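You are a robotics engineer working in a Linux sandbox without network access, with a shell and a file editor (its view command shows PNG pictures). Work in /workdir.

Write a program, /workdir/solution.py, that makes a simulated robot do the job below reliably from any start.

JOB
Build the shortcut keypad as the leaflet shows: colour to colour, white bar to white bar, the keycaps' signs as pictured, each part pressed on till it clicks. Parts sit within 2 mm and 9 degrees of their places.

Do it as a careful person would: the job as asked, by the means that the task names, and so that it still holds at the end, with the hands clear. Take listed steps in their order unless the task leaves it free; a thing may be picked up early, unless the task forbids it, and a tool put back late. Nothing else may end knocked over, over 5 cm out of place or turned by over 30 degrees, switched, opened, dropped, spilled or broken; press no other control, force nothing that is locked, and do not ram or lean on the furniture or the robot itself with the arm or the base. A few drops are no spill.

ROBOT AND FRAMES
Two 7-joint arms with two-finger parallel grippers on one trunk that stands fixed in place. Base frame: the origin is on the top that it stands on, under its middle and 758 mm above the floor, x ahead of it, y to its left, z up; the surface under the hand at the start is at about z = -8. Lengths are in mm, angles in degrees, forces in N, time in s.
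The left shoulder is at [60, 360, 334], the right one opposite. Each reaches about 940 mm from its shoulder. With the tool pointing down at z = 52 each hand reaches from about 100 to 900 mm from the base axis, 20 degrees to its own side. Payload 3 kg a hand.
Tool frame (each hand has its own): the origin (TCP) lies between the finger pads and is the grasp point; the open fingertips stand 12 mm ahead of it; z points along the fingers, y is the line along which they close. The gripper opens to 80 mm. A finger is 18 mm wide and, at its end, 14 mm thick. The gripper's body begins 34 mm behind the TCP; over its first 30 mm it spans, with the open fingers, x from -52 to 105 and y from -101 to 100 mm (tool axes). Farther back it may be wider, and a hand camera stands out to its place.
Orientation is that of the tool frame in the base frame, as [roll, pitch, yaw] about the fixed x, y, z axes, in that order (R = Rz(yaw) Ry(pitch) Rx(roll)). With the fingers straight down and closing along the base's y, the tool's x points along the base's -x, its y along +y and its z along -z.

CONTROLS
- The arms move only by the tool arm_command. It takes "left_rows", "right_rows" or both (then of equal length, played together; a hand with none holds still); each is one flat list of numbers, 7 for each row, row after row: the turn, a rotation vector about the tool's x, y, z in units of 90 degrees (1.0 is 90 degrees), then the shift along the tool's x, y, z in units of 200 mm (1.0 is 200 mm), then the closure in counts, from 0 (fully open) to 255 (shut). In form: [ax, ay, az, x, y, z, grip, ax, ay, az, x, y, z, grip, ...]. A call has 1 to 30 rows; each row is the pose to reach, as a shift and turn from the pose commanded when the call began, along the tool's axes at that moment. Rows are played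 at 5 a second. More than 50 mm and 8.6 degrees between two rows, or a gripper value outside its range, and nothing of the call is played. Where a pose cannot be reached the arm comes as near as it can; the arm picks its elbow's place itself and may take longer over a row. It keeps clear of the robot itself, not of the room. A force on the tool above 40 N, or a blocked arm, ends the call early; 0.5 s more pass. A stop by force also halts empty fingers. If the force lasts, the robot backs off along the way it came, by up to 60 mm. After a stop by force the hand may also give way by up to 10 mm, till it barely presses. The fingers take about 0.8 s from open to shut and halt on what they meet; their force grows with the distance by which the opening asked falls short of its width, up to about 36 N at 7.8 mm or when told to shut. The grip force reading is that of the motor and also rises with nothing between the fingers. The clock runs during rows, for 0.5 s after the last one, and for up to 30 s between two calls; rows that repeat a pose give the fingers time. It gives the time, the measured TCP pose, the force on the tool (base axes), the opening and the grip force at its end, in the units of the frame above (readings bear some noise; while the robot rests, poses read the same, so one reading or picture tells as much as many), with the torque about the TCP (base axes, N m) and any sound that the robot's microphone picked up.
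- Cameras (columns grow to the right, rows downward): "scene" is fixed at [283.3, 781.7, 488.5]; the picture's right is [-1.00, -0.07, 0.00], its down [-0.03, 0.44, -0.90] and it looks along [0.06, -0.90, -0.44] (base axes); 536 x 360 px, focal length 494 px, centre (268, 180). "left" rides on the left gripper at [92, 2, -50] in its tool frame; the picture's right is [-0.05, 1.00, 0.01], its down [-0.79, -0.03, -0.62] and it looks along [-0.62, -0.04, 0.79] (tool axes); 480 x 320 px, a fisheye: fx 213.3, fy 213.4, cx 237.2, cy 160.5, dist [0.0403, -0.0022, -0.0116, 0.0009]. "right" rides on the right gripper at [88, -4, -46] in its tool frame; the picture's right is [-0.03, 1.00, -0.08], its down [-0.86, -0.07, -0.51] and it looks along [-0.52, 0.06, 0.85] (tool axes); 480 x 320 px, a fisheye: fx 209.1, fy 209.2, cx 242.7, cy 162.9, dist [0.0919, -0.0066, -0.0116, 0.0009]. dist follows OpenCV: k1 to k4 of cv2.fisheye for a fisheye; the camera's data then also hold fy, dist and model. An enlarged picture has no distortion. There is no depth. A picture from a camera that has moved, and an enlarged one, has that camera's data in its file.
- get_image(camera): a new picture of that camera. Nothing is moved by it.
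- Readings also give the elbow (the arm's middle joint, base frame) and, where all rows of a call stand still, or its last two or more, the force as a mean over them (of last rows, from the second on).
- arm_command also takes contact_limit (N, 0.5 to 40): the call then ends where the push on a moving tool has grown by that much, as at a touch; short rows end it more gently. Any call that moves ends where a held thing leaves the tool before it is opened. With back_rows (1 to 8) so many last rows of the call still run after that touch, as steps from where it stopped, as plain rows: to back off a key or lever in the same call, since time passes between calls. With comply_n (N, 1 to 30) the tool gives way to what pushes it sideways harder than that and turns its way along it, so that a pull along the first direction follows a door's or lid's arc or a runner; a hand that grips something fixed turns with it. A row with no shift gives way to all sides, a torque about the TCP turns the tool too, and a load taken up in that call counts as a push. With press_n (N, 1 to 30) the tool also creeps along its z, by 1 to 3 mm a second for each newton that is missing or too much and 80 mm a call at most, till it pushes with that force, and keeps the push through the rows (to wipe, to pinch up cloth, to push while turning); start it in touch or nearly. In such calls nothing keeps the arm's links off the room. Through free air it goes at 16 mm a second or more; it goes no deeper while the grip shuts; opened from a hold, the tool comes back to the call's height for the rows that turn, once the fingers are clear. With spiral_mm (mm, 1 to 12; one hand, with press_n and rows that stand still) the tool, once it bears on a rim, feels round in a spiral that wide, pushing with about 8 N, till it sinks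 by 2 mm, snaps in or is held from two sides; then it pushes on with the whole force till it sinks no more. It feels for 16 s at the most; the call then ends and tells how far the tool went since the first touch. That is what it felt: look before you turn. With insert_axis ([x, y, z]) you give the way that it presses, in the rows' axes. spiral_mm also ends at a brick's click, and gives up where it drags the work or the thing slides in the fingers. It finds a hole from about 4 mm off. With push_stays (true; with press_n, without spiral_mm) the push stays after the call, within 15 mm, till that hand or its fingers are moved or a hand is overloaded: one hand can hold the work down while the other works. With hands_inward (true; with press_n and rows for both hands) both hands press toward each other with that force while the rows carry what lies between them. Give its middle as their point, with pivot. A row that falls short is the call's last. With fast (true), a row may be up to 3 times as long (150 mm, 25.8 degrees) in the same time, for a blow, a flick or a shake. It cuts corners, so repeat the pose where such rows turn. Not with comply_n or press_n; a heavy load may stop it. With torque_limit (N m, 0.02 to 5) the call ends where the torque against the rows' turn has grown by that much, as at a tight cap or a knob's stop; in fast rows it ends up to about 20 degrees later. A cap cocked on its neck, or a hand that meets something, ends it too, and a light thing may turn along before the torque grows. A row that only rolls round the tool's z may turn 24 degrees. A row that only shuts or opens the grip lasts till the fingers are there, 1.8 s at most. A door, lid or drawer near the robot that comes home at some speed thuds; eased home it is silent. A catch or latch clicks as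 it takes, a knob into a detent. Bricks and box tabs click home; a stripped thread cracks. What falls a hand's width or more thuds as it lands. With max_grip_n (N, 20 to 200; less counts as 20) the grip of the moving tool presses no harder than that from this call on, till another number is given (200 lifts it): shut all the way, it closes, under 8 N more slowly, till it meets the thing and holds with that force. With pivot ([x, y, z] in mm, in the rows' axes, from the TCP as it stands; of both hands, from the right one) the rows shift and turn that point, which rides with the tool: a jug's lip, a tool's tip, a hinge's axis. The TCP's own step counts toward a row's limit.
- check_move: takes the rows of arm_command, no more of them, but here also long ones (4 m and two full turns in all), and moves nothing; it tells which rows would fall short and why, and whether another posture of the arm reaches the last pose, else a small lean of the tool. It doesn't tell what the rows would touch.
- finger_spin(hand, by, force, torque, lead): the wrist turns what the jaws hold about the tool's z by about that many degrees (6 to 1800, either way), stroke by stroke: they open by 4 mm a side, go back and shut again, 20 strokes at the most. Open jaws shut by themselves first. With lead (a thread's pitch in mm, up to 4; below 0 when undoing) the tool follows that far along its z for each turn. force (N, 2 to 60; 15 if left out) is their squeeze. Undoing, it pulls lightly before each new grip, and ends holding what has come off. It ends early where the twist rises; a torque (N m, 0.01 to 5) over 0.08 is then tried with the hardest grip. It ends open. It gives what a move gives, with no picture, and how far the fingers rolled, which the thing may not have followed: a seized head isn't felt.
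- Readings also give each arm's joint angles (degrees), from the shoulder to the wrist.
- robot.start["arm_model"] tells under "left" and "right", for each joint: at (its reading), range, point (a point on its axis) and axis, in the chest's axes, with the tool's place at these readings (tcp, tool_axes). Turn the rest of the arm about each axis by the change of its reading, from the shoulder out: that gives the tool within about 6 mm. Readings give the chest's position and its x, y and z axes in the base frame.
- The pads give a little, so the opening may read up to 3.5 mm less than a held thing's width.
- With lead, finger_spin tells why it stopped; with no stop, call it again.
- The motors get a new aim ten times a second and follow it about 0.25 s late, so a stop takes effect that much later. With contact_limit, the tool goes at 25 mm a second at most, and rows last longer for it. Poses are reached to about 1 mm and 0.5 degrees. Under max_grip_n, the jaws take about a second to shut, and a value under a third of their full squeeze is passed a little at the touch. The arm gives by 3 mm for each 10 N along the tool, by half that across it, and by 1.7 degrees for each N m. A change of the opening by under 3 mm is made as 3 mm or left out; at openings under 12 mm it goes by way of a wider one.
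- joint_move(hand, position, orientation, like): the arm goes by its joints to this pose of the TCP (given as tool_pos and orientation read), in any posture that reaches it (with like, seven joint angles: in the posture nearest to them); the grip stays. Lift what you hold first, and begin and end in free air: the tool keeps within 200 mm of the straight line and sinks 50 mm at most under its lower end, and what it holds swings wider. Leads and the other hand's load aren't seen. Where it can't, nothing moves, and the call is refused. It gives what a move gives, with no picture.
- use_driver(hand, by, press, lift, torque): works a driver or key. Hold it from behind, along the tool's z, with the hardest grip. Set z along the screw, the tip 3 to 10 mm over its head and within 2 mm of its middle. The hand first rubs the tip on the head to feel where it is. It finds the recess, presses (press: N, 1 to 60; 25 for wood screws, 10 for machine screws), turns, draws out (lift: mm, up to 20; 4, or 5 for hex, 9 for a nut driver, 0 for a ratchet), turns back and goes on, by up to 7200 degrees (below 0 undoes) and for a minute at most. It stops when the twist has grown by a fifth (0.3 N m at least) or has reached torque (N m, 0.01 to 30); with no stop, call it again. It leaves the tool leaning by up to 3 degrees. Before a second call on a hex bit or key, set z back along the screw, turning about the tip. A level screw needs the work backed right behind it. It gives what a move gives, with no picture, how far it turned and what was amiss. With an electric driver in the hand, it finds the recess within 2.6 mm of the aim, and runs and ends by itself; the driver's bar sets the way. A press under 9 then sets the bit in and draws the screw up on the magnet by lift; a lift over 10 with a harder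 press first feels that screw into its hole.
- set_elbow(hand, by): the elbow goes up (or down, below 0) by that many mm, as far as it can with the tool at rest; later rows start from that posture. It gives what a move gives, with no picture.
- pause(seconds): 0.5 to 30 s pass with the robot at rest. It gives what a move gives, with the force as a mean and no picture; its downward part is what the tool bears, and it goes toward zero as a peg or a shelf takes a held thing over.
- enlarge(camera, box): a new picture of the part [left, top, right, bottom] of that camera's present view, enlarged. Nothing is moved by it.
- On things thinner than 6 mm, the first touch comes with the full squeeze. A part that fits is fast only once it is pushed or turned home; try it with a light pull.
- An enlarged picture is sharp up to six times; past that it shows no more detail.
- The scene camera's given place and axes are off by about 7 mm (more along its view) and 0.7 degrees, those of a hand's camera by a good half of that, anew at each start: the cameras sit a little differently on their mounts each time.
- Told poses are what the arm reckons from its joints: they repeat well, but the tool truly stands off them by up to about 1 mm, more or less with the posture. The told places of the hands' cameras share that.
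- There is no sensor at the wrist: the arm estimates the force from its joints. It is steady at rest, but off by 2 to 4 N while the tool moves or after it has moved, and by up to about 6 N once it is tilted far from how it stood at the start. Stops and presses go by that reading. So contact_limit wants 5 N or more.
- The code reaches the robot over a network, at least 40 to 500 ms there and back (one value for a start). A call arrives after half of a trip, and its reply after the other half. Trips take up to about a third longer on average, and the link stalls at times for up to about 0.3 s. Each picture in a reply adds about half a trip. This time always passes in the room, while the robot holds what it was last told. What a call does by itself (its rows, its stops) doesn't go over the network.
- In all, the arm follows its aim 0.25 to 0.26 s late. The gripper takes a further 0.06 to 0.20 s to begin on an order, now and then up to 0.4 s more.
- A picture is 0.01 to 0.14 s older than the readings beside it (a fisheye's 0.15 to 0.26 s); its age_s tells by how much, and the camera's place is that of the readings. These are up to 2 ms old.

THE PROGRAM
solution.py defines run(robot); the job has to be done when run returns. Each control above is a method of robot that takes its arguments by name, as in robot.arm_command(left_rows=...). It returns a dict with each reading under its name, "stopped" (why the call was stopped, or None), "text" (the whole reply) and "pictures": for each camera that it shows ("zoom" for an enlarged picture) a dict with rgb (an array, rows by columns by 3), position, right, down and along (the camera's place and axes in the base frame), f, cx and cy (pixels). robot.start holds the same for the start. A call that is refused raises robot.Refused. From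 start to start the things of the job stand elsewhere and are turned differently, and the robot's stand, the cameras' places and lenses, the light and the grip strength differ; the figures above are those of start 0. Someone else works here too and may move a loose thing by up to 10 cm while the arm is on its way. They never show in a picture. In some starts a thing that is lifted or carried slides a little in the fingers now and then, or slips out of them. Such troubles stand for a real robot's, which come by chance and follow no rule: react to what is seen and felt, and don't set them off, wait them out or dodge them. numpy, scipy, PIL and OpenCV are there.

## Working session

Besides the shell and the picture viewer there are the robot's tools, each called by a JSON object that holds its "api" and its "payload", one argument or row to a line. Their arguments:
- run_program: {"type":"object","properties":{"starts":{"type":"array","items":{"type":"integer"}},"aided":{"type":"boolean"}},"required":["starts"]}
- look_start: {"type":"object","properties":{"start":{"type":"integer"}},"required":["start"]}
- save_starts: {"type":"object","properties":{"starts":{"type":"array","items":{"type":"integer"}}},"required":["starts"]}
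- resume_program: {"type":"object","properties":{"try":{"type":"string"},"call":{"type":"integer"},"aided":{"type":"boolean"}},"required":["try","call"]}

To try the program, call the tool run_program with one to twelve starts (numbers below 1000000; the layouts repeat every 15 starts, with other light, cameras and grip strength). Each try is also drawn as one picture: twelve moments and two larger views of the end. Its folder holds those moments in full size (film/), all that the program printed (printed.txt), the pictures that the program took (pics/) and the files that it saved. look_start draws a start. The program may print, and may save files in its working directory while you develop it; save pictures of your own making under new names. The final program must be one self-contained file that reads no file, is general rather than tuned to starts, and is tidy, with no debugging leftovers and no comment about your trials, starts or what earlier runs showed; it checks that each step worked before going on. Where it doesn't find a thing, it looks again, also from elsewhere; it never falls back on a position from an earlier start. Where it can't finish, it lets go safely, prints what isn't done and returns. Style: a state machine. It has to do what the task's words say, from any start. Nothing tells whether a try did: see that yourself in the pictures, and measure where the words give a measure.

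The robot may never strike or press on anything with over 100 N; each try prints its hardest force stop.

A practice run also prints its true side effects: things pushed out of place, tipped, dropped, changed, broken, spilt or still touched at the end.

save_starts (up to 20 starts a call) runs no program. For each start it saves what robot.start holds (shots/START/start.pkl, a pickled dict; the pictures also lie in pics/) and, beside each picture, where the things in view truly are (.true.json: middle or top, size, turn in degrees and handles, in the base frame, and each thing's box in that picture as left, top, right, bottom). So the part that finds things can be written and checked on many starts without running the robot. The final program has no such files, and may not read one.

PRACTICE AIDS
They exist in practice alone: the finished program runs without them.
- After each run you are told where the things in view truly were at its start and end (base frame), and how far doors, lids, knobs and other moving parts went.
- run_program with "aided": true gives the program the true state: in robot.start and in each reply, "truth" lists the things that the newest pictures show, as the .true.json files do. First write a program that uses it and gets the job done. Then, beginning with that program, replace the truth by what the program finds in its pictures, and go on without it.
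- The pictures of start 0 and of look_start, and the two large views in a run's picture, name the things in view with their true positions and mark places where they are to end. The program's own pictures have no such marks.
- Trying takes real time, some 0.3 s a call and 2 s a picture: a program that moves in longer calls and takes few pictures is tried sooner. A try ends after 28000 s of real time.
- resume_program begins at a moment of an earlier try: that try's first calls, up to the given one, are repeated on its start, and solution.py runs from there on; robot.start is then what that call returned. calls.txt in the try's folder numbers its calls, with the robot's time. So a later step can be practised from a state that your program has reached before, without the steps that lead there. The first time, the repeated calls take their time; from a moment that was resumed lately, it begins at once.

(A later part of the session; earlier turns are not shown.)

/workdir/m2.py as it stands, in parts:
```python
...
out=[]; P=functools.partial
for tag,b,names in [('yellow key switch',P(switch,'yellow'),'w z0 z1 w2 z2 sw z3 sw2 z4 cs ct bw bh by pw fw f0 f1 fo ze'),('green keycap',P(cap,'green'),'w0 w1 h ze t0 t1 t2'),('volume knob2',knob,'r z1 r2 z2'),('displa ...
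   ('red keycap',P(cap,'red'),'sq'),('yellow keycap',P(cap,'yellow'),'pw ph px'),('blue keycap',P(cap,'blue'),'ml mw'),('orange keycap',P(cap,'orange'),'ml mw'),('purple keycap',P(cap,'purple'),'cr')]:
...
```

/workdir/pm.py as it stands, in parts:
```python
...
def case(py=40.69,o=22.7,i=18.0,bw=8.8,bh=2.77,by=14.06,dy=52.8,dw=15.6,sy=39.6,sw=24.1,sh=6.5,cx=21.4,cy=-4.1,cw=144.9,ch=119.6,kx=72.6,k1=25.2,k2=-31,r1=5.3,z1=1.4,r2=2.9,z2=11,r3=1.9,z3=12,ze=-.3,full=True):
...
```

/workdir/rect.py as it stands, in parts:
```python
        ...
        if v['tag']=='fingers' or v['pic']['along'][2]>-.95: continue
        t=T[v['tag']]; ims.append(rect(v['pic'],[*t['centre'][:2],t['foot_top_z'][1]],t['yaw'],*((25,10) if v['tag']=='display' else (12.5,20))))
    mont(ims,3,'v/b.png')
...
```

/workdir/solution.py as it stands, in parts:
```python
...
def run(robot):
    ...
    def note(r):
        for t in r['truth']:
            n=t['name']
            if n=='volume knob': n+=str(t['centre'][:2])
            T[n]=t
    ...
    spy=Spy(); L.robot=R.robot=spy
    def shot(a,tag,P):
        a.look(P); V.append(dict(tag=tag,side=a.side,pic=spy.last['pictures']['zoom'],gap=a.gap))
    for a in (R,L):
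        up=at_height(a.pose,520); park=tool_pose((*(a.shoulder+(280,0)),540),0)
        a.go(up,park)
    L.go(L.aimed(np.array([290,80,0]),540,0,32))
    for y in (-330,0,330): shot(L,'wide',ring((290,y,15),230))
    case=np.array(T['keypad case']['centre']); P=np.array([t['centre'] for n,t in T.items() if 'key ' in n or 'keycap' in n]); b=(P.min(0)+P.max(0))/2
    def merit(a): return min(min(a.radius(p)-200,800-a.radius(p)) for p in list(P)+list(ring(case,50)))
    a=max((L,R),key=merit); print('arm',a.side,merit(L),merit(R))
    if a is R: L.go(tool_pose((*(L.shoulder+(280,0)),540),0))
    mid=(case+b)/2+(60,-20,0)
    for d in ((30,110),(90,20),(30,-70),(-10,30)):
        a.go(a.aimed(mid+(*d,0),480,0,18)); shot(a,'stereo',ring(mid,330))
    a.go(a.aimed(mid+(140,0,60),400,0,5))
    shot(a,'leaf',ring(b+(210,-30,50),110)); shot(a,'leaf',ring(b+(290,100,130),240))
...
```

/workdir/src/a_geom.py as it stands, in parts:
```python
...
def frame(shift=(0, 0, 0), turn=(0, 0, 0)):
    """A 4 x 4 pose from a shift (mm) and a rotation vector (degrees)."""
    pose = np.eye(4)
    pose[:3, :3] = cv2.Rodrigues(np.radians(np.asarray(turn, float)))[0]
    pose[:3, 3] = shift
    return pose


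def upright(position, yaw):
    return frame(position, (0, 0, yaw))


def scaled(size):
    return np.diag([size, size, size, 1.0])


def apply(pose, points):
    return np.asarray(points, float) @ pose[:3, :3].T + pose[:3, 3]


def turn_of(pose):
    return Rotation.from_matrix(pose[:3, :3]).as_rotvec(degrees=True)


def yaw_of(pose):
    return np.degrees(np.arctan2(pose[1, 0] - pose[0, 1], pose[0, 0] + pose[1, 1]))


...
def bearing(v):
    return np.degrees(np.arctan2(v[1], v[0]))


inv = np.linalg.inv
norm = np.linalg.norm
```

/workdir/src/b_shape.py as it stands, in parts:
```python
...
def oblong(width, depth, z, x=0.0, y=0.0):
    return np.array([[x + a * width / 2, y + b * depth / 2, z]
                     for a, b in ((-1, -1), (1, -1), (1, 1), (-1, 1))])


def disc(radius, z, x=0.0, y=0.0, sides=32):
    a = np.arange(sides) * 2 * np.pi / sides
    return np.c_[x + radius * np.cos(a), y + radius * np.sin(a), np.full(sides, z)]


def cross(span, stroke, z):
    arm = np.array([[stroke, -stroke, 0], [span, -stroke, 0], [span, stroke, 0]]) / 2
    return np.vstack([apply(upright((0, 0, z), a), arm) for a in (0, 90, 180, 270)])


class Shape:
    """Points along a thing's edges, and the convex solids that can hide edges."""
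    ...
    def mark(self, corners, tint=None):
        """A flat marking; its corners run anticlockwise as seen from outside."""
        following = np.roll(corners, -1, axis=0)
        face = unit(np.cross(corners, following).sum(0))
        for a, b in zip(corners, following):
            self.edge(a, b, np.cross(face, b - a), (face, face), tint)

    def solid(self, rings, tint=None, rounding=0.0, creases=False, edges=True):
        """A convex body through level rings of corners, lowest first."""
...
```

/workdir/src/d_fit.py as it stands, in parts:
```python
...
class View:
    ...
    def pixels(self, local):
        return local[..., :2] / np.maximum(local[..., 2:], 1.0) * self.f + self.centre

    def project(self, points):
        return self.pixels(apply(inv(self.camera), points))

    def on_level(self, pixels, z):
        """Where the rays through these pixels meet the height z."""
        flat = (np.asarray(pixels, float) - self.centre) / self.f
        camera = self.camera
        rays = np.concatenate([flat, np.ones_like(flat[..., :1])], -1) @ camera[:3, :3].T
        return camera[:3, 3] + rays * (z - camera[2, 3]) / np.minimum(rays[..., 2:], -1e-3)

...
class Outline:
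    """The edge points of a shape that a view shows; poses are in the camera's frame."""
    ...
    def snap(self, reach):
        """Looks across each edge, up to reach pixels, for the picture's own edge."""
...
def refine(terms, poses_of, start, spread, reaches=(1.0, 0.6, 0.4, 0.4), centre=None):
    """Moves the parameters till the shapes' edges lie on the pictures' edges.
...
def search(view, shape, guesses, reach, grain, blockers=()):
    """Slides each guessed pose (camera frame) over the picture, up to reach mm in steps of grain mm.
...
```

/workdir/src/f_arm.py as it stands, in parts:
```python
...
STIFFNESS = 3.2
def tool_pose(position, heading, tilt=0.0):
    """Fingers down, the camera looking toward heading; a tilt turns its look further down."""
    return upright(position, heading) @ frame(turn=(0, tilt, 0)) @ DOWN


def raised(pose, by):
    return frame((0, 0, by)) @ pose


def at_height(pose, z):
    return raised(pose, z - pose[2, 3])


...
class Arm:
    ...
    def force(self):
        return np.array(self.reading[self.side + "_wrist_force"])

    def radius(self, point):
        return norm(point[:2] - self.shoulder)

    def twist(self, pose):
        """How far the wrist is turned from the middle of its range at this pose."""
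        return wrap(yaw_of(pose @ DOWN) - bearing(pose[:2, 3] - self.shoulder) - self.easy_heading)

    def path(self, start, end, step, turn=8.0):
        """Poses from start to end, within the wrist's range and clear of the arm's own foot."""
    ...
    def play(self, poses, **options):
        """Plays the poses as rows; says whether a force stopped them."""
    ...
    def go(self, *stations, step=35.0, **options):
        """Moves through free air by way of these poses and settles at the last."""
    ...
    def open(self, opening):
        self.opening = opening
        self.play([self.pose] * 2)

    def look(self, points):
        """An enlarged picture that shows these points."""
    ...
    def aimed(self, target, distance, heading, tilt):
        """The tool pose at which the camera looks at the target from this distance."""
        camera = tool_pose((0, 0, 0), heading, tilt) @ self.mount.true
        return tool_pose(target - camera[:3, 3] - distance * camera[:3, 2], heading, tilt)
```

View /workdir/v/a.png

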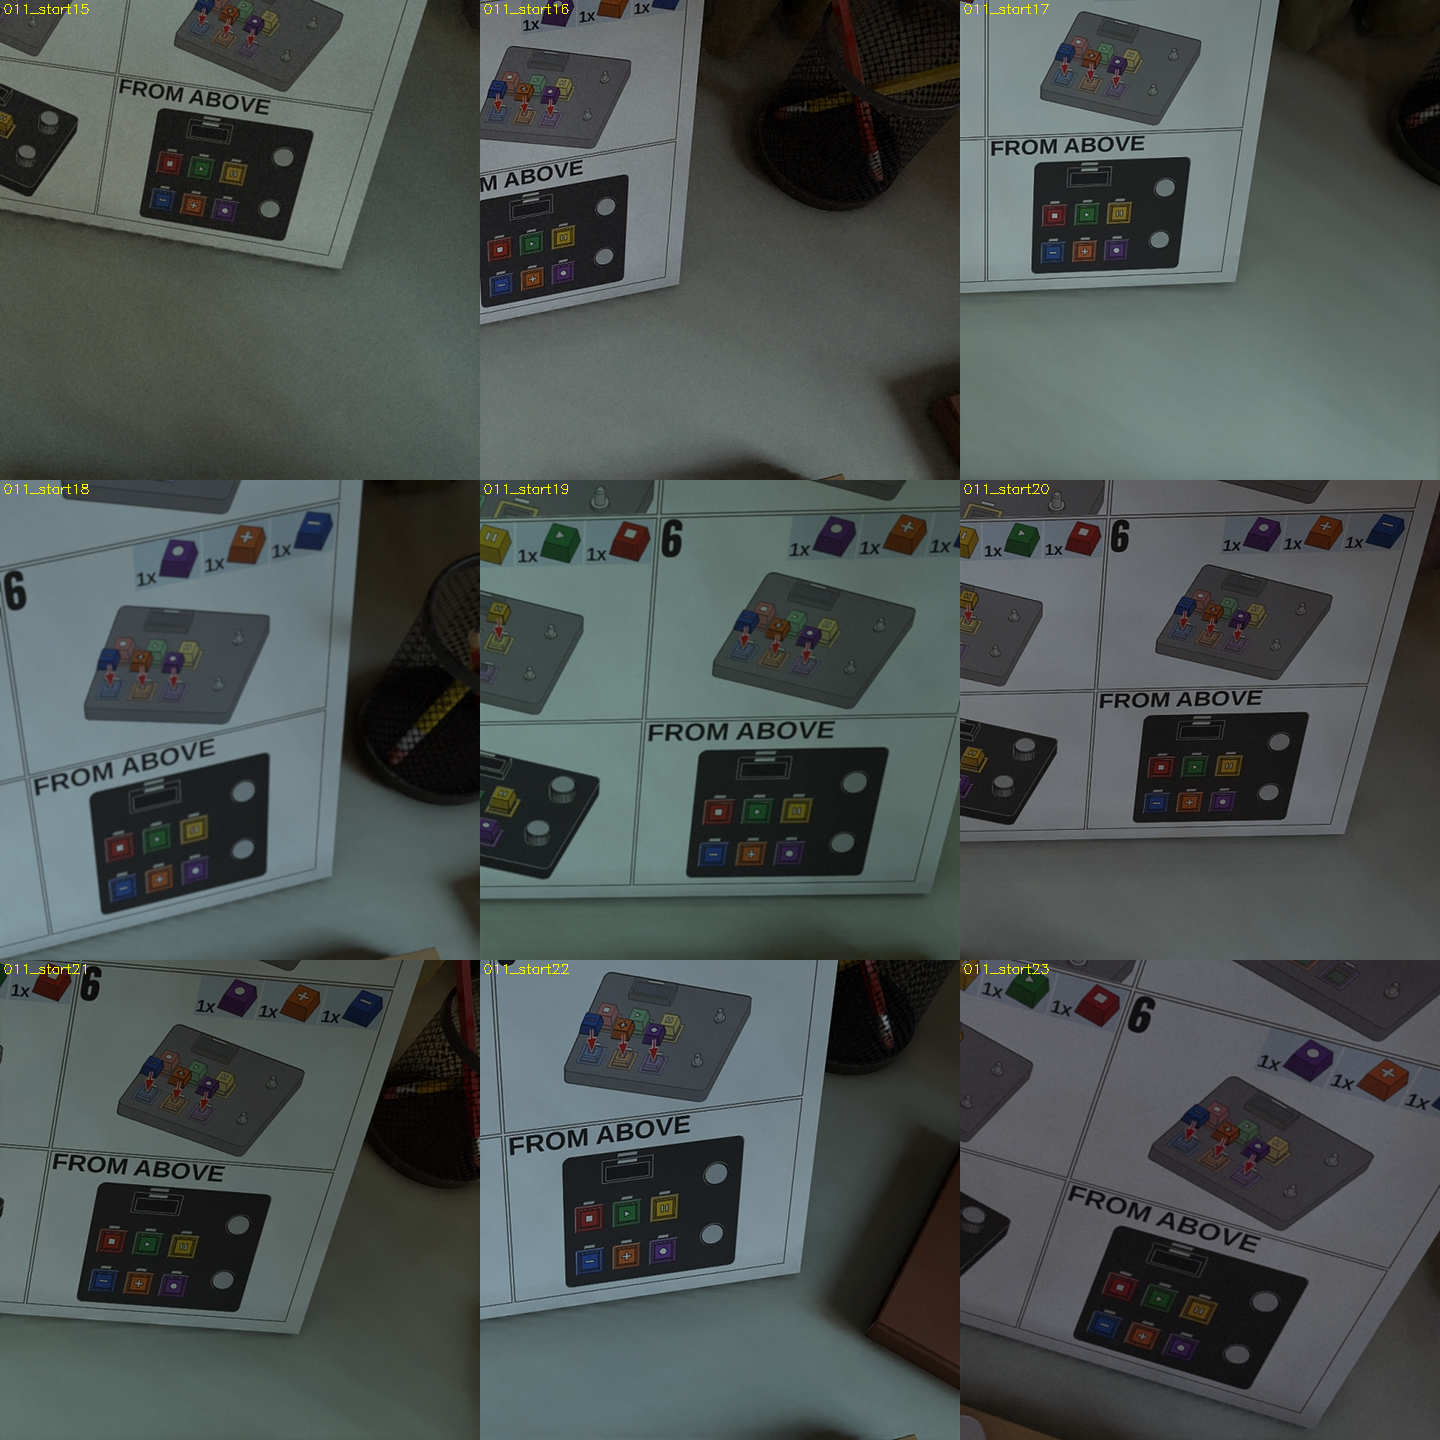

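View /workdir/v/b.png

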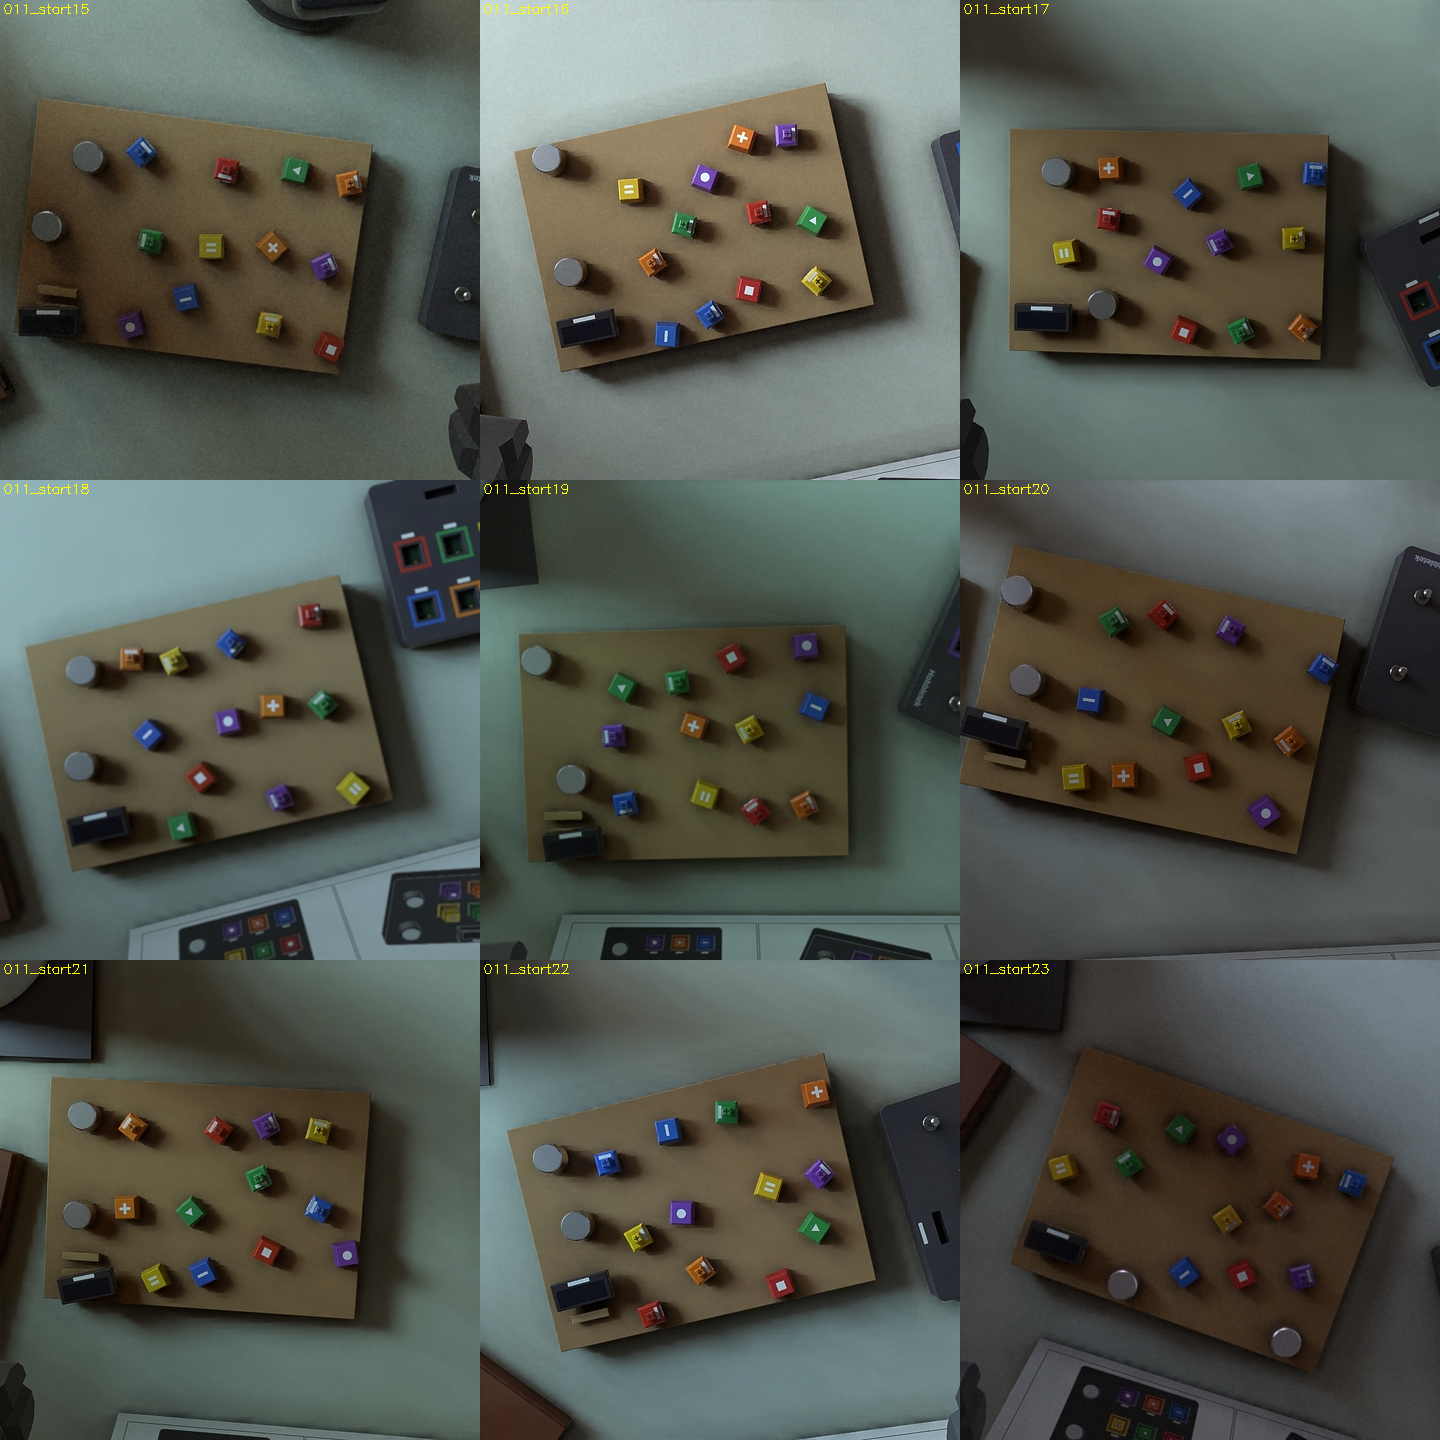

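```bash
cd /workdir && cat > src/c_kit.py <<'E'


# ---------------------------------------------------------------- the kit
# Sizes are nominal (mm); the kit's true size is measured. The case's frame lies in its printed marks, on the
# green socket, with x toward the knobs. A part's frame lies in its foot and is parallel to it once the part sits.

SOCKETS = {"yellow": (31.0, 0.0), "green": (0.0, 0.0), "red": (-31.0, 0.0),
           "purple": (31.0, -40.68), "orange": (0.0, -40.68), "blue": (-31.0, -40.68)}
SLOT = (0.0, 39.6)
SHAFTS = ((72.66, 25.18), (72.66, -31.01))
MARKS = oblong(92, 114, 0, 0, 1)


def case_shape():
    shape = Shape(3.1)
    for colour, (x, y) in SOCKETS.items():
        shape.mark(oblong(22.75, 22.75, 0, x, y), (colour, "dark"))
        shape.mark(oblong(17.93, 17.93, 0, x, y), ("dark", colour))
        shape.mark(oblong(8.8, 2.8, 0, x, y + 14.05), ("white", "dark"))
    shape.mark(oblong(15.6, 2.8, 0, 0, 52.79), ("white", "dark"))
    shape.solid([oblong(144.9, 119.6, z, 21.4, -4.09) for z in (-20.0, -0.3)], edges=False)
    for x, y in SHAFTS:
        shape.solid([disc(3.2, z, x, y, 8) for z in (-0.3, 12.56)], edges=False)
    return shape


def switch_shape(colour):
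    shape = Shape(1.37)
    shape.solid([oblong(15.19, 15.19, 4.7), oblong(15.19, 15.19, 9.71), oblong(11.95, 11.95, 11.29)], (colour,))
    shape.solid([oblong(5.88, 5.88, 11.29), oblong(5.88, 5.88, 14.26), oblong(4.44, 4.44, 14.94)], creases=True)
    shape.solid([oblong(13.59, 13.59, z) for z in (0, 4.7)], edges=False)
    shape.mark(oblong(11.95, 11.95, 11.29))
    shape.mark(cross(3.81, 0.91, 15.1), ("black", colour))
    shape.mark(oblong(8.76, 2.4, 11.45, 0, 4.64), ("white", colour))
    shape.mark(apply(frame((0, 7.7, 7.42), (-90, 0, 0)), oblong(8.9, 3.55, 0)), ("white", colour))
    return shape


def cap_shape(colour):
    shape, z = Shape(1.27), 11.24
    shape.solid([oblong(16.13, 16.13, 0.5), oblong(13.08, 13.08, 10.5)], (colour,), 0.5)
    signs = {"red": [oblong(5.89, 5.89, z)], "green": [np.array([[-2.11, -2.93, z], [2.77, 0, z], [-2.11, 2.93, z]])],
             "yellow": [oblong(2.0, 6.27, z, x) for x in (-1.93, 1.93)], "blue": [oblong(7.8, 1.98, z)],
             "orange": [cross(7.8, 1.98, z)], "purple": [disc(3.2, z, sides=20)]}
    for sign in signs[colour]:
        shape.mark(sign, ("white", colour))
    return shape


def knob_shape():
    shape = Shape(1.5)
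    shape.solid([disc(10.2, 0), disc(10.2, 14.71), disc(9.37, 15.52)], creases=True)
    return shape


def display_shape():
    shape = Shape(1.63)
    shape.solid([oblong(39.47, 18.33, z) for z in (6.77, 13.93)], None, 0.5, True)
    shape.solid([oblong(23.0, 5.6, z) for z in (0, 6.3)], edges=False)
    shape.mark(oblong(15.52, 2.77, 14.8, 0, 6.98), ("white", "dark"))
    shape.mark(oblong(34.92, 12.21, 14.8, 0, -1.73))
    return shape


def finger_shape(gap):
    shape = Shape(1.0)
    for side in (-1, 1):
        pad = [oblong(20, 15, z, 0, side * (gap / 2 + 7)) for z in (12.5, -6)]
        shape.solid(pad, edges=False)
        shape.solid([pad[1], oblong(26, 24, -36, 0, side * (gap / 2 + 30))], edges=False)
    return shape


class Part:
    """seat: its foot's place in the case's frame; period: the turn after which it looks the same;
    hold: the fingertips' height over its foot; travel: how far it goes in from the first possible touch."""

    def __init__(self, kind, colour, shape, seat, period, hold, travel):
        self.kind, self.colour, self.shape = kind, colour, shape
        self.name = f"{colour} {kind}" if colour else kind
        self.seat, self.period, self.hold, self.travel = np.array(seat), period, hold, travel
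        self.extent = np.ptp(shape.corners, axis=0)
        self.pose = None
        self.seated = False


def leaflet_steps():
    """The parts in the leaflet's order: display, switches and keycaps row by row, knobs."""
    periods = {"green": 360, "yellow": 180, "blue": 180}
    return ([Part("display", None, display_shape(), (*SLOT, -6.55), 360, 7.6, 6.3)]
            + [Part("switch", c, switch_shape(c), (*xy, -5.0), 360, 5.7, 4.7) for c, xy in SOCKETS.items()]
            + [Part("keycap", c, cap_shape(c), (*xy, 6.3), periods.get(c, 90), 0.8, 3.7) for c, xy in SOCKETS.items()]
            + [Part("knob", None, knob_shape(), (*xy, 1.6), 15, 3.0, 11.0) for xy in SHAFTS])
E
cat > exp1.py <<'E'

import pickle,time
from scipy.optimize import least_squares
np.set_printoptions(precision=2,suppress=True,linewidth=200)
def around(c,r): return np.asarray(c)[:3]+r*np.r_[np.eye(3),-np.eye(3)]
def show(p): return f'{p[:3,3]} {turn_of(p)}'
N=[0]
def overlay(view,items,tag):
    im=cv2.convertScaleAbs(view.rgb[...,::-1].copy(),alpha=min(2.5,110/view.rgb.mean()))
    for shape,pose,blockers in items:
        o=Outline(view,shape,pose,blockers); o.snap(max(2,.4*o.px_per_mm))
        e=abs(((o.pixels-o.targets)*o.normals).sum(1))
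        for u,f,k in zip(o.pixels,o.found,e): cv2.circle(im,(int(u[0]*16),int(u[1]*16)),20,(0,255,0) if f and k<max(.7,.17*o.px_per_mm) else (255,0,255),-1,cv2.LINE_AA,4)
    N[0]+=1; cv2.imwrite(f'o{N[0]:03d}_{tag}.png',im)
class Bench:
    def __init__(s):
        s.case=Part('case',None,case_shape(),(0,0,0),360,0,0); s.parts=leaflet_steps(); s.size=1.0
    def seen(s,view,pose): return inv(view.camera)@pose@scaled(s.size)
    def blockers(s,view,thing):
        return [(finger_shape(view.gap),inv(view.mount.true))]+[(p.shape,s.seen(view,p.pose)) for p in s.parts if p is not thing and p.pose is not None]
    def settle(s,views,thing,guess,spread,reaches=(1,.6,.4,.4)):
        terms=[(v,thing.shape,s.blockers(v,thing)) for v in views]
        x,q=refine(terms,lambda x:[s.seen(v,guess@frame(x[:3],x[3:])) for v in views],np.zeros(6),spread,reaches)
        pose=guess@frame(x[:3],x[3:])
        overlay(views[-1],[(thing.shape,s.seen(views[-1],pose),terms[-1][2])],thing.name.replace(' ','_'))
        return pose,min(q)
    def find(s,view,thing,guesses,reach,spread,grain=.6,reaches=(1,.6,.4,.4)):
        sc,k,shift=search(view,thing.shape,[s.seen(view,g) for g in guesses],reach,grain,s.blockers(view,thing))[0]
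        mid=apply(guesses[k],thing.shape.table[:,:3].mean(0))
        g=frame(view.on_level(view.project(mid)+shift,mid[2])-mid)@guesses[k]
        pose,q=s.settle([view],thing,g,spread,reaches)
        print(f'   find {thing.name} score {sc:.2f} q {q:.2f}',show(pose))
        return pose,q
def run(robot):
    T={}
    def note(r):
        kn=[t for t in r.get('truth',[]) if t['name']=='volume knob']
        for t in r.get('truth',[]): T[t['name']]=t
        if len(kn)==2: T['knobs']=kn
    note(robot.start)
    L,R=Arm(robot,'left'),Arm(robot,'right')
    class Spy:
        def __getattr__(s,n):
            def f(**k):
                r=getattr(robot,n)(**k); note(r); s.last=r; return r
            return f
    spy=Spy(); L.robot=R.robot=spy
    for a in (R,L):
        a.go(at_height(a.pose,520),tool_pose((*(a.shoulder+(280,0)),540),0))
    L.go(L.aimed(np.array([290,80,0]),540,0,32)); spy.get_image(camera='left')
    B=Bench(); t=T['keypad case']
    B.case.pose=upright((*t['centre'][:2],t['foot_top_z'][0]+20),t['yaw'])@frame((-21.4,4.1,0))
    P=np.array([t['centre'] for n,t in T.items() if 'key' in n])
    a=max((L,R),key=lambda a:min(min(a.radius(p)-200,800-a.radius(p)) for p in P))
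    if a is R: L.go(tool_pose((*(L.shoulder+(280,100)),540),0))
    c=B.case.pose[:3,3]; easy=bearing(c[:2]-a.shoulder)+a.easy_heading; V=[];F=[]
    a.go(tool_pose((*c[:2],500),easy-120))
    for dh,tilt,d in ((-120,0,190),(-70,25,190),(-20,-8,160),(30,25,160),(80,0,140),(120,10,170)):
        a.go(a.aimed(c,d,easy+dh,tilt)); v=a.look(apply(B.case.pose,MARKS*1.15))
        g=[B.case.pose@upright((21.4,-4.1,0),y)@frame((-21.4,4.1,0)) for y in ((0,90,180,270) if not V else (0,))]
        p,q=B.find(v,B.case,g,12,[5,5,5,1,1,3],.8,(2,1.5,1,.5,.4)); V.append(v); F.append(B.seen(v,p)); B.case.pose=upright(p[:3,3],yaw_of(p))
    g=B.case.pose; n=len(V)
    def po(x): return [inv(frame(x[11+6*i:14+6*i])@v.tool@frame((0,0,0),x[14+6*i:17+6*i])@a.mount.told@frame(x[:3],x[3:6]))@g@upright(x[6:9],x[9])@scaled(1+x[10]/100) for i,v in enumerate(V)]
    sp=np.r_[4,4,4,.5,.5,.5,9,9,9,9,5,[.3,.3,.3,.05,.05,.05]*n]; pts=B.case.shape.table[::10,:3]
    x=least_squares(lambda x:np.r_[np.concatenate([(v.pixels(apply(p,pts))-v.pixels(apply(f,pts))).ravel()*3 for v,p,f in zip(V,po(x),F)]),x/sp],np.zeros(len(sp))).x
    x,q=refine([(v,B.case.shape,B.blockers(v,B.case)) for v in V],po,x,sp,(.6,.4))
    print(x[:11],np.array(q)); print(x[11:].reshape(-1,6))
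    a.mount.true=a.mount.told@frame(x[:3],x[3:6]); B.size=S=1+x[10]/100; B.case.pose=g@upright(x[6:9],x[9])
    level=B.case.pose[2,3]
    kn=list(T['knobs'])
    for part in B.parts:
        print('==',part.name)
        t=kn.pop() if part.kind=='knob' else T[part.name.replace('switch','key switch')]
        guess=upright((*t['centre'][:2],t['foot_top_z'][0]),t['yaw'])
        seat=B.case.pose@frame(part.seat*S)
        opts=[(k,j) for k in (0,180) for j in range(0,360,max(part.period,90))]
        def hp(k,j,pose): return tool_pose(apply(pose,(0,0,part.hold*S+12)),yaw_of(pose)+k+j)
        k,j=min(opts,key=lambda o:max(abs(a.twist(hp(*o,guess))),abs(a.twist(hp(o[0],0,seat)))))
        pick=hp(k,j,guess); a.opening=part.extent[1]*S+8
        a.go(at_height(a.pose,level+90),raised(pick,65)@frame((-55,0,0)))
        v1=a.look(around(apply(guess,(0,0,8)),32))
        p,q=B.find(v1,part,[guess@upright((0,0,0),y) for y in (-8,0,8)],10,[3,3,1,.05,.05,10 if part.kind!='knob' else .01])
        if q<.4: print('lost'); continue
        a.go(raised(hp(k,j,p),19-part.hold))
        v2=a.look(around(apply(p,(0,0,8)),norm(part.extent)/2+4))
        p2,q=B.settle([v2],part,p,[3,3,3,.05,.05,10 if part.kind!='knob' else .01]); print('   alone',show(p2),q)
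        p,q=B.settle([v1,v2],part,p,[3,3,3,.05,.05,10 if part.kind!='knob' else .01]); print('   both',show(p),q,'truth',t['centre'],t['yaw'],t['foot_top_z'])
        pick=hp(k,j,p)
        a.go(raised(pick,16-part.hold)); st=a.play(a.path(a.pose,pick,4)+[pick],contact_limit=6); print('   down',st,show(inv(pick)@a.pose),a.force)
        a.open(0); print('   gap',a.gap,part.extent[1]*S,a.force)
        held=inv(a.pose)@p
        a.go(raised(a.pose,28))
        seat=seat@upright((0,0,0),-j)
        a.go(at_height(seat@inv(held),a.pose[2,3]),raised(seat@inv(held),part.travel+7))
        for lift in (4.5,2):
            v=a.look(around(apply(a.pose@held,(0,0,7)),norm(part.extent)/2+4))
            p,q=B.find(v,part,[v.tool@held],3,[1,1,.3,1,1,1 if part.kind!='knob' else .01]); print('   held change',show(inv(held)@inv(v.tool)@p))
            p2,q2=B.settle([v],part,p,[3,3,3,3,3,3]); print('   free',show(inv(held)@inv(v.tool)@p2),q2)
            held=inv(v.tool)@p; part.pose=p
            if lift>3:
                v=a.look(apply(B.case.pose@scaled(S),MARKS)); p,q=B.find(v,B.case,[B.case.pose],4,[3,3,.5,.1,.1,2]); print('   case change',show(inv(B.case.pose)@p)); B.case.pose=upright(p[:3,3],yaw_of(p))
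                seat=p@upright(part.seat*S,-j)
            goal=seat@inv(held); a.go(raised(goal,part.travel+lift)); print('   off',show(inv(seat)@a.pose@held),a.force)
        st=a.play(a.path(a.pose,raised(a.pose,-part.travel-3),1),contact_limit=6); print('   touch',st,show(inv(seat)@a.pose@held),a.force); print(a.reading['text'][:200].replace('\n',' | '))
        for f in (15,28):
            a.play([a.pose]*6,press_n=f); print('   press',f,show(inv(seat)@a.pose@held),a.force,{k:v for k,v in a.reading.items() if k not in robot.start or k=='stopped'}); print([l for l in a.reading['text'].split('\n') if not l.startswith(('left','right','chest','clock'))])
        v=a.look(around(apply(seat,(0,0,7)),norm(part.extent)/2+6)); p,q=B.find(v,part,[seat],5,[.2,.2,5,3,3,3]); print('   pressed',show(inv(seat)@p),'slid',show(inv(held)@inv(v.tool)@p))
        a.play([raised(a.pose,max(0,a.force[2])/STIFFNESS)]*2); print('   eased',show(inv(seat)@a.pose@held),a.force)
        a.open(part.extent[1]*S+8); a.go(raised(a.pose,30))
        v=a.look(around(apply(seat,(0,0,7)),35)); part.pose=seat
        p,q=B.find(v,B.case,[B.case.pose],4,[3,3,.5,.1,.1,2]); print('   case change',show(inv(B.case.pose)@p)); seat=p@upright(part.seat*S,-j); B.case.pose=upright(p[:3,3],yaw_of(p))
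        p,q=B.find(v,part,[seat],5,[.02,.02,5,.1,.1,3]); p,q=B.settle([v],part,at_height(seat,p[2,3]),[.02,.02,5,.1,.1,3],(3,2,1,.5,.4)); print('   SEAT',show(inv(seat)@p),q); part.pose=p
    a.go(at_height(a.pose,250))
E
cat src/a_geom.py src/b_shape.py src/c_kit.py src/d_fit.py src/f_arm.py exp1.py > solution.py; python -c "import solution; print(len(solution.leaflet_steps()))"
```

```text
15
```

{"api": "run_program", "payload": {
  "starts": [17],
  "aided": true
}}

```text
start 17: the program crashed; ended at 333 s after 223 calls; force stops 0; side effects: none; picture: runs/012_start17/film.png
truly, at the start (base frame, mm): keypad case middle [318.0, 139.0, 8.0], turned 113.0 degrees; red key switch middle [266.0, -127.0, 23.0], turned 80.0 degrees; red keycap middle [347.0, -78.0, 21.0], turned -24.0 degrees; green key switch middle [348.0, -38.0, 23.0], turned 23.0 degrees; green keycap middle [240.0, -27.0, 21.0], turned 101.0 degrees; yellow key switch middle [285.0, 1.0, 23.0], turned 1.0 degrees; yellow keycap middle [288.0, -159.0, 21.0], turned -83.0 degrees; blue key switch middle [241.0, 17.0, 23.0], turned 83.0 degrees; blue keycap middle [250.0, -71.0, 21.0], turned 130.0 degrees; orange key switch middle [348.0, 5.0, 23.0], turned -41.0 degrees; orange keycap middle [230.0, -125.0, 21.0], turned -90.0 degrees; purple key switch middle [285.0, -50.0, 23.0], turned -157.0 degrees; purple keycap middle [297.0, -94.0, 21.0], turned 147.0 degrees; volume knob middle [325.0, -134.0, 23.0], turned -13.0 degrees; volume knob middle [231.0, -161.0, 23.0], turned -87.0 degrees; display middle [332.0, -177.0, 22.0], turned 86.0 degrees
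truly, at the end (base frame, mm): keypad case middle [318.0, 139.0, 8.0], turned 112.0 degrees; red key switch middle [334.0, 91.0, 14.0], turned 112.0 degrees; red keycap middle [347.0, -78.0, 21.0], turned -24.0 degrees; green keycap middle [322.0, 119.0, 24.0], turned 113.0 degrees; yellow keycap middle [311.0, 147.0, 24.0], turned -67.0 degrees; blue key switch middle [370.0, 106.0, 15.0], turned 112.0 degrees; blue keycap middle [250.0, -71.0, 21.0], turned 130.0 degrees; orange key switch middle [359.0, 134.0, 14.0], turned 112.0 degrees; orange keycap middle [230.0, -125.0, 21.0], turned -90.0 degrees; purple key switch middle [348.0, 162.0, 14.0], turned 112.0 degrees; purple keycap middle [297.0, -94.0, 21.0], turned 147.0 degrees; volume knob middle [325.0, -134.0, 23.0], turned -13.0 degrees; volume knob middle [231.0, -161.0, 23.0], turned -87.0 degrees; display middle [287.0, 104.0, 13.0], turned 112.0 degrees; keypad parts board middle [286.0, -89.0, 7.0], turned -94.0 degrees; keypad leaflet middle [588.0, 61.0, 118.0], turned -90.0 degrees
ge [-0.06  0.04 -0.06] [-0.03 -0.14 -0.06]
   free [-0.15  0.03 -0.11] [-0.03 -0.08 -0.08] 0.8148148148148148
   off [-0.09  0.05  6.05] [-0.16  0.27  0.22] [ 0.2 -0.6 -0.2]
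   touch True [0.17 0.7  1.35] [-0.16  0.27  0.22] [-0.8  0.3  1.4]
clock: 311.9 | left_tool_pos: [322.1, 118.2, 33.3] | left_orientation: [-180.0, 0.2, 112.8] | left_wrist_force: [-0.8, 0.3, 1.4] | left_wrist_torque: [-0.06, -0.1, -0.04] | left_finger_gap: 15.5 | left_gripper_fo
   press 15 [-0.26  0.22  0.05] [-0.16  0.37  0.22] [-2.   1.1 12.6] {'stopped': None, 'left_mean force': [-2.39, 1.39, 14.05], 'right_mean force': [-0.88, 0.53, -1.72], "left joints allow a turn about the tool's z of": [230.0, -200.0], 'heard': 'snap'}
['heard: snap']
   press 28 [-0.51  0.2  -0.05] [-0.16  0.47  0.12] [-3.6  2.7 27.4] {'stopped': None, 'left_mean force': [-3.94, 2.96, 27.37], 'right_mean force': [-0.86, 0.52, -1.72], "left joints allow a turn about the tool's z of": [230.0, -200.0]}
[]
   find green keycap score 0.47 q 0.69 [322.89 117.11  18.01] [ -0.78  -0.02 112.55]
   pressed [-1.12  0.   -0.2 ] [-0.39  0.53  0.28] slid [-0.92 -0.17 -0.35] [-0.2   0.02  0.11]
   eased [-0.24  0.22  0.05] [-0.16  0.27  0.22] [ 0.1  0.6 -3.5]
   find case score 0.67 q 0.87 [322.75 118.26  12.21] [ -0.06   0.02 112.19]
   case change [-0.01 -0.3   0.16] [-0.01  0.05 -0.09]
   find green keycap score 0.47 q 0.49 [323.14 117.5   17.93] [ -0.08  -0.02 113.32]
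   SEAT [0.   0.   0.56] [ 0.    0.01 -0.56] 0.5416666666666666
== red keycap
   find red keycap score 0.67 q 0.71 [347.26 -78.34  15.3 ] [  0.     0.   -23.75]
   alone [347.5  -78.    16.29] [  0.     0.   -23.68] 0.631578947368421
   both [347.41 -78.21  16.09] [  0.01   0.   -23.82] 0.618421052631579 truth [347.0, -78.0, 21.0] -24.0 [15.0, 26.0]
   down False [ 0.28 -0.13  0.28] [ 0.1  -0.1   0.18] [ 0.4 -0.7  1.8]
   gap 14.1 15.773279940435277 [-2.5  0.9  8.5]
Traceback (most recent call last):
  File "solution.py", line 653, in run
    a.go(raised(a.pose,28))
    ~~~~^^^^^^^^^^^^^^^^^^^
  File "solution.py", line 535, in go
    raise Trouble("the move was stopped: " + self.reading["stopped"])
<run_path>.Trouble: the move was stopped: stopped in row 3 (left hand): the held thing left the tool; the commanded pose is now the measured one
```

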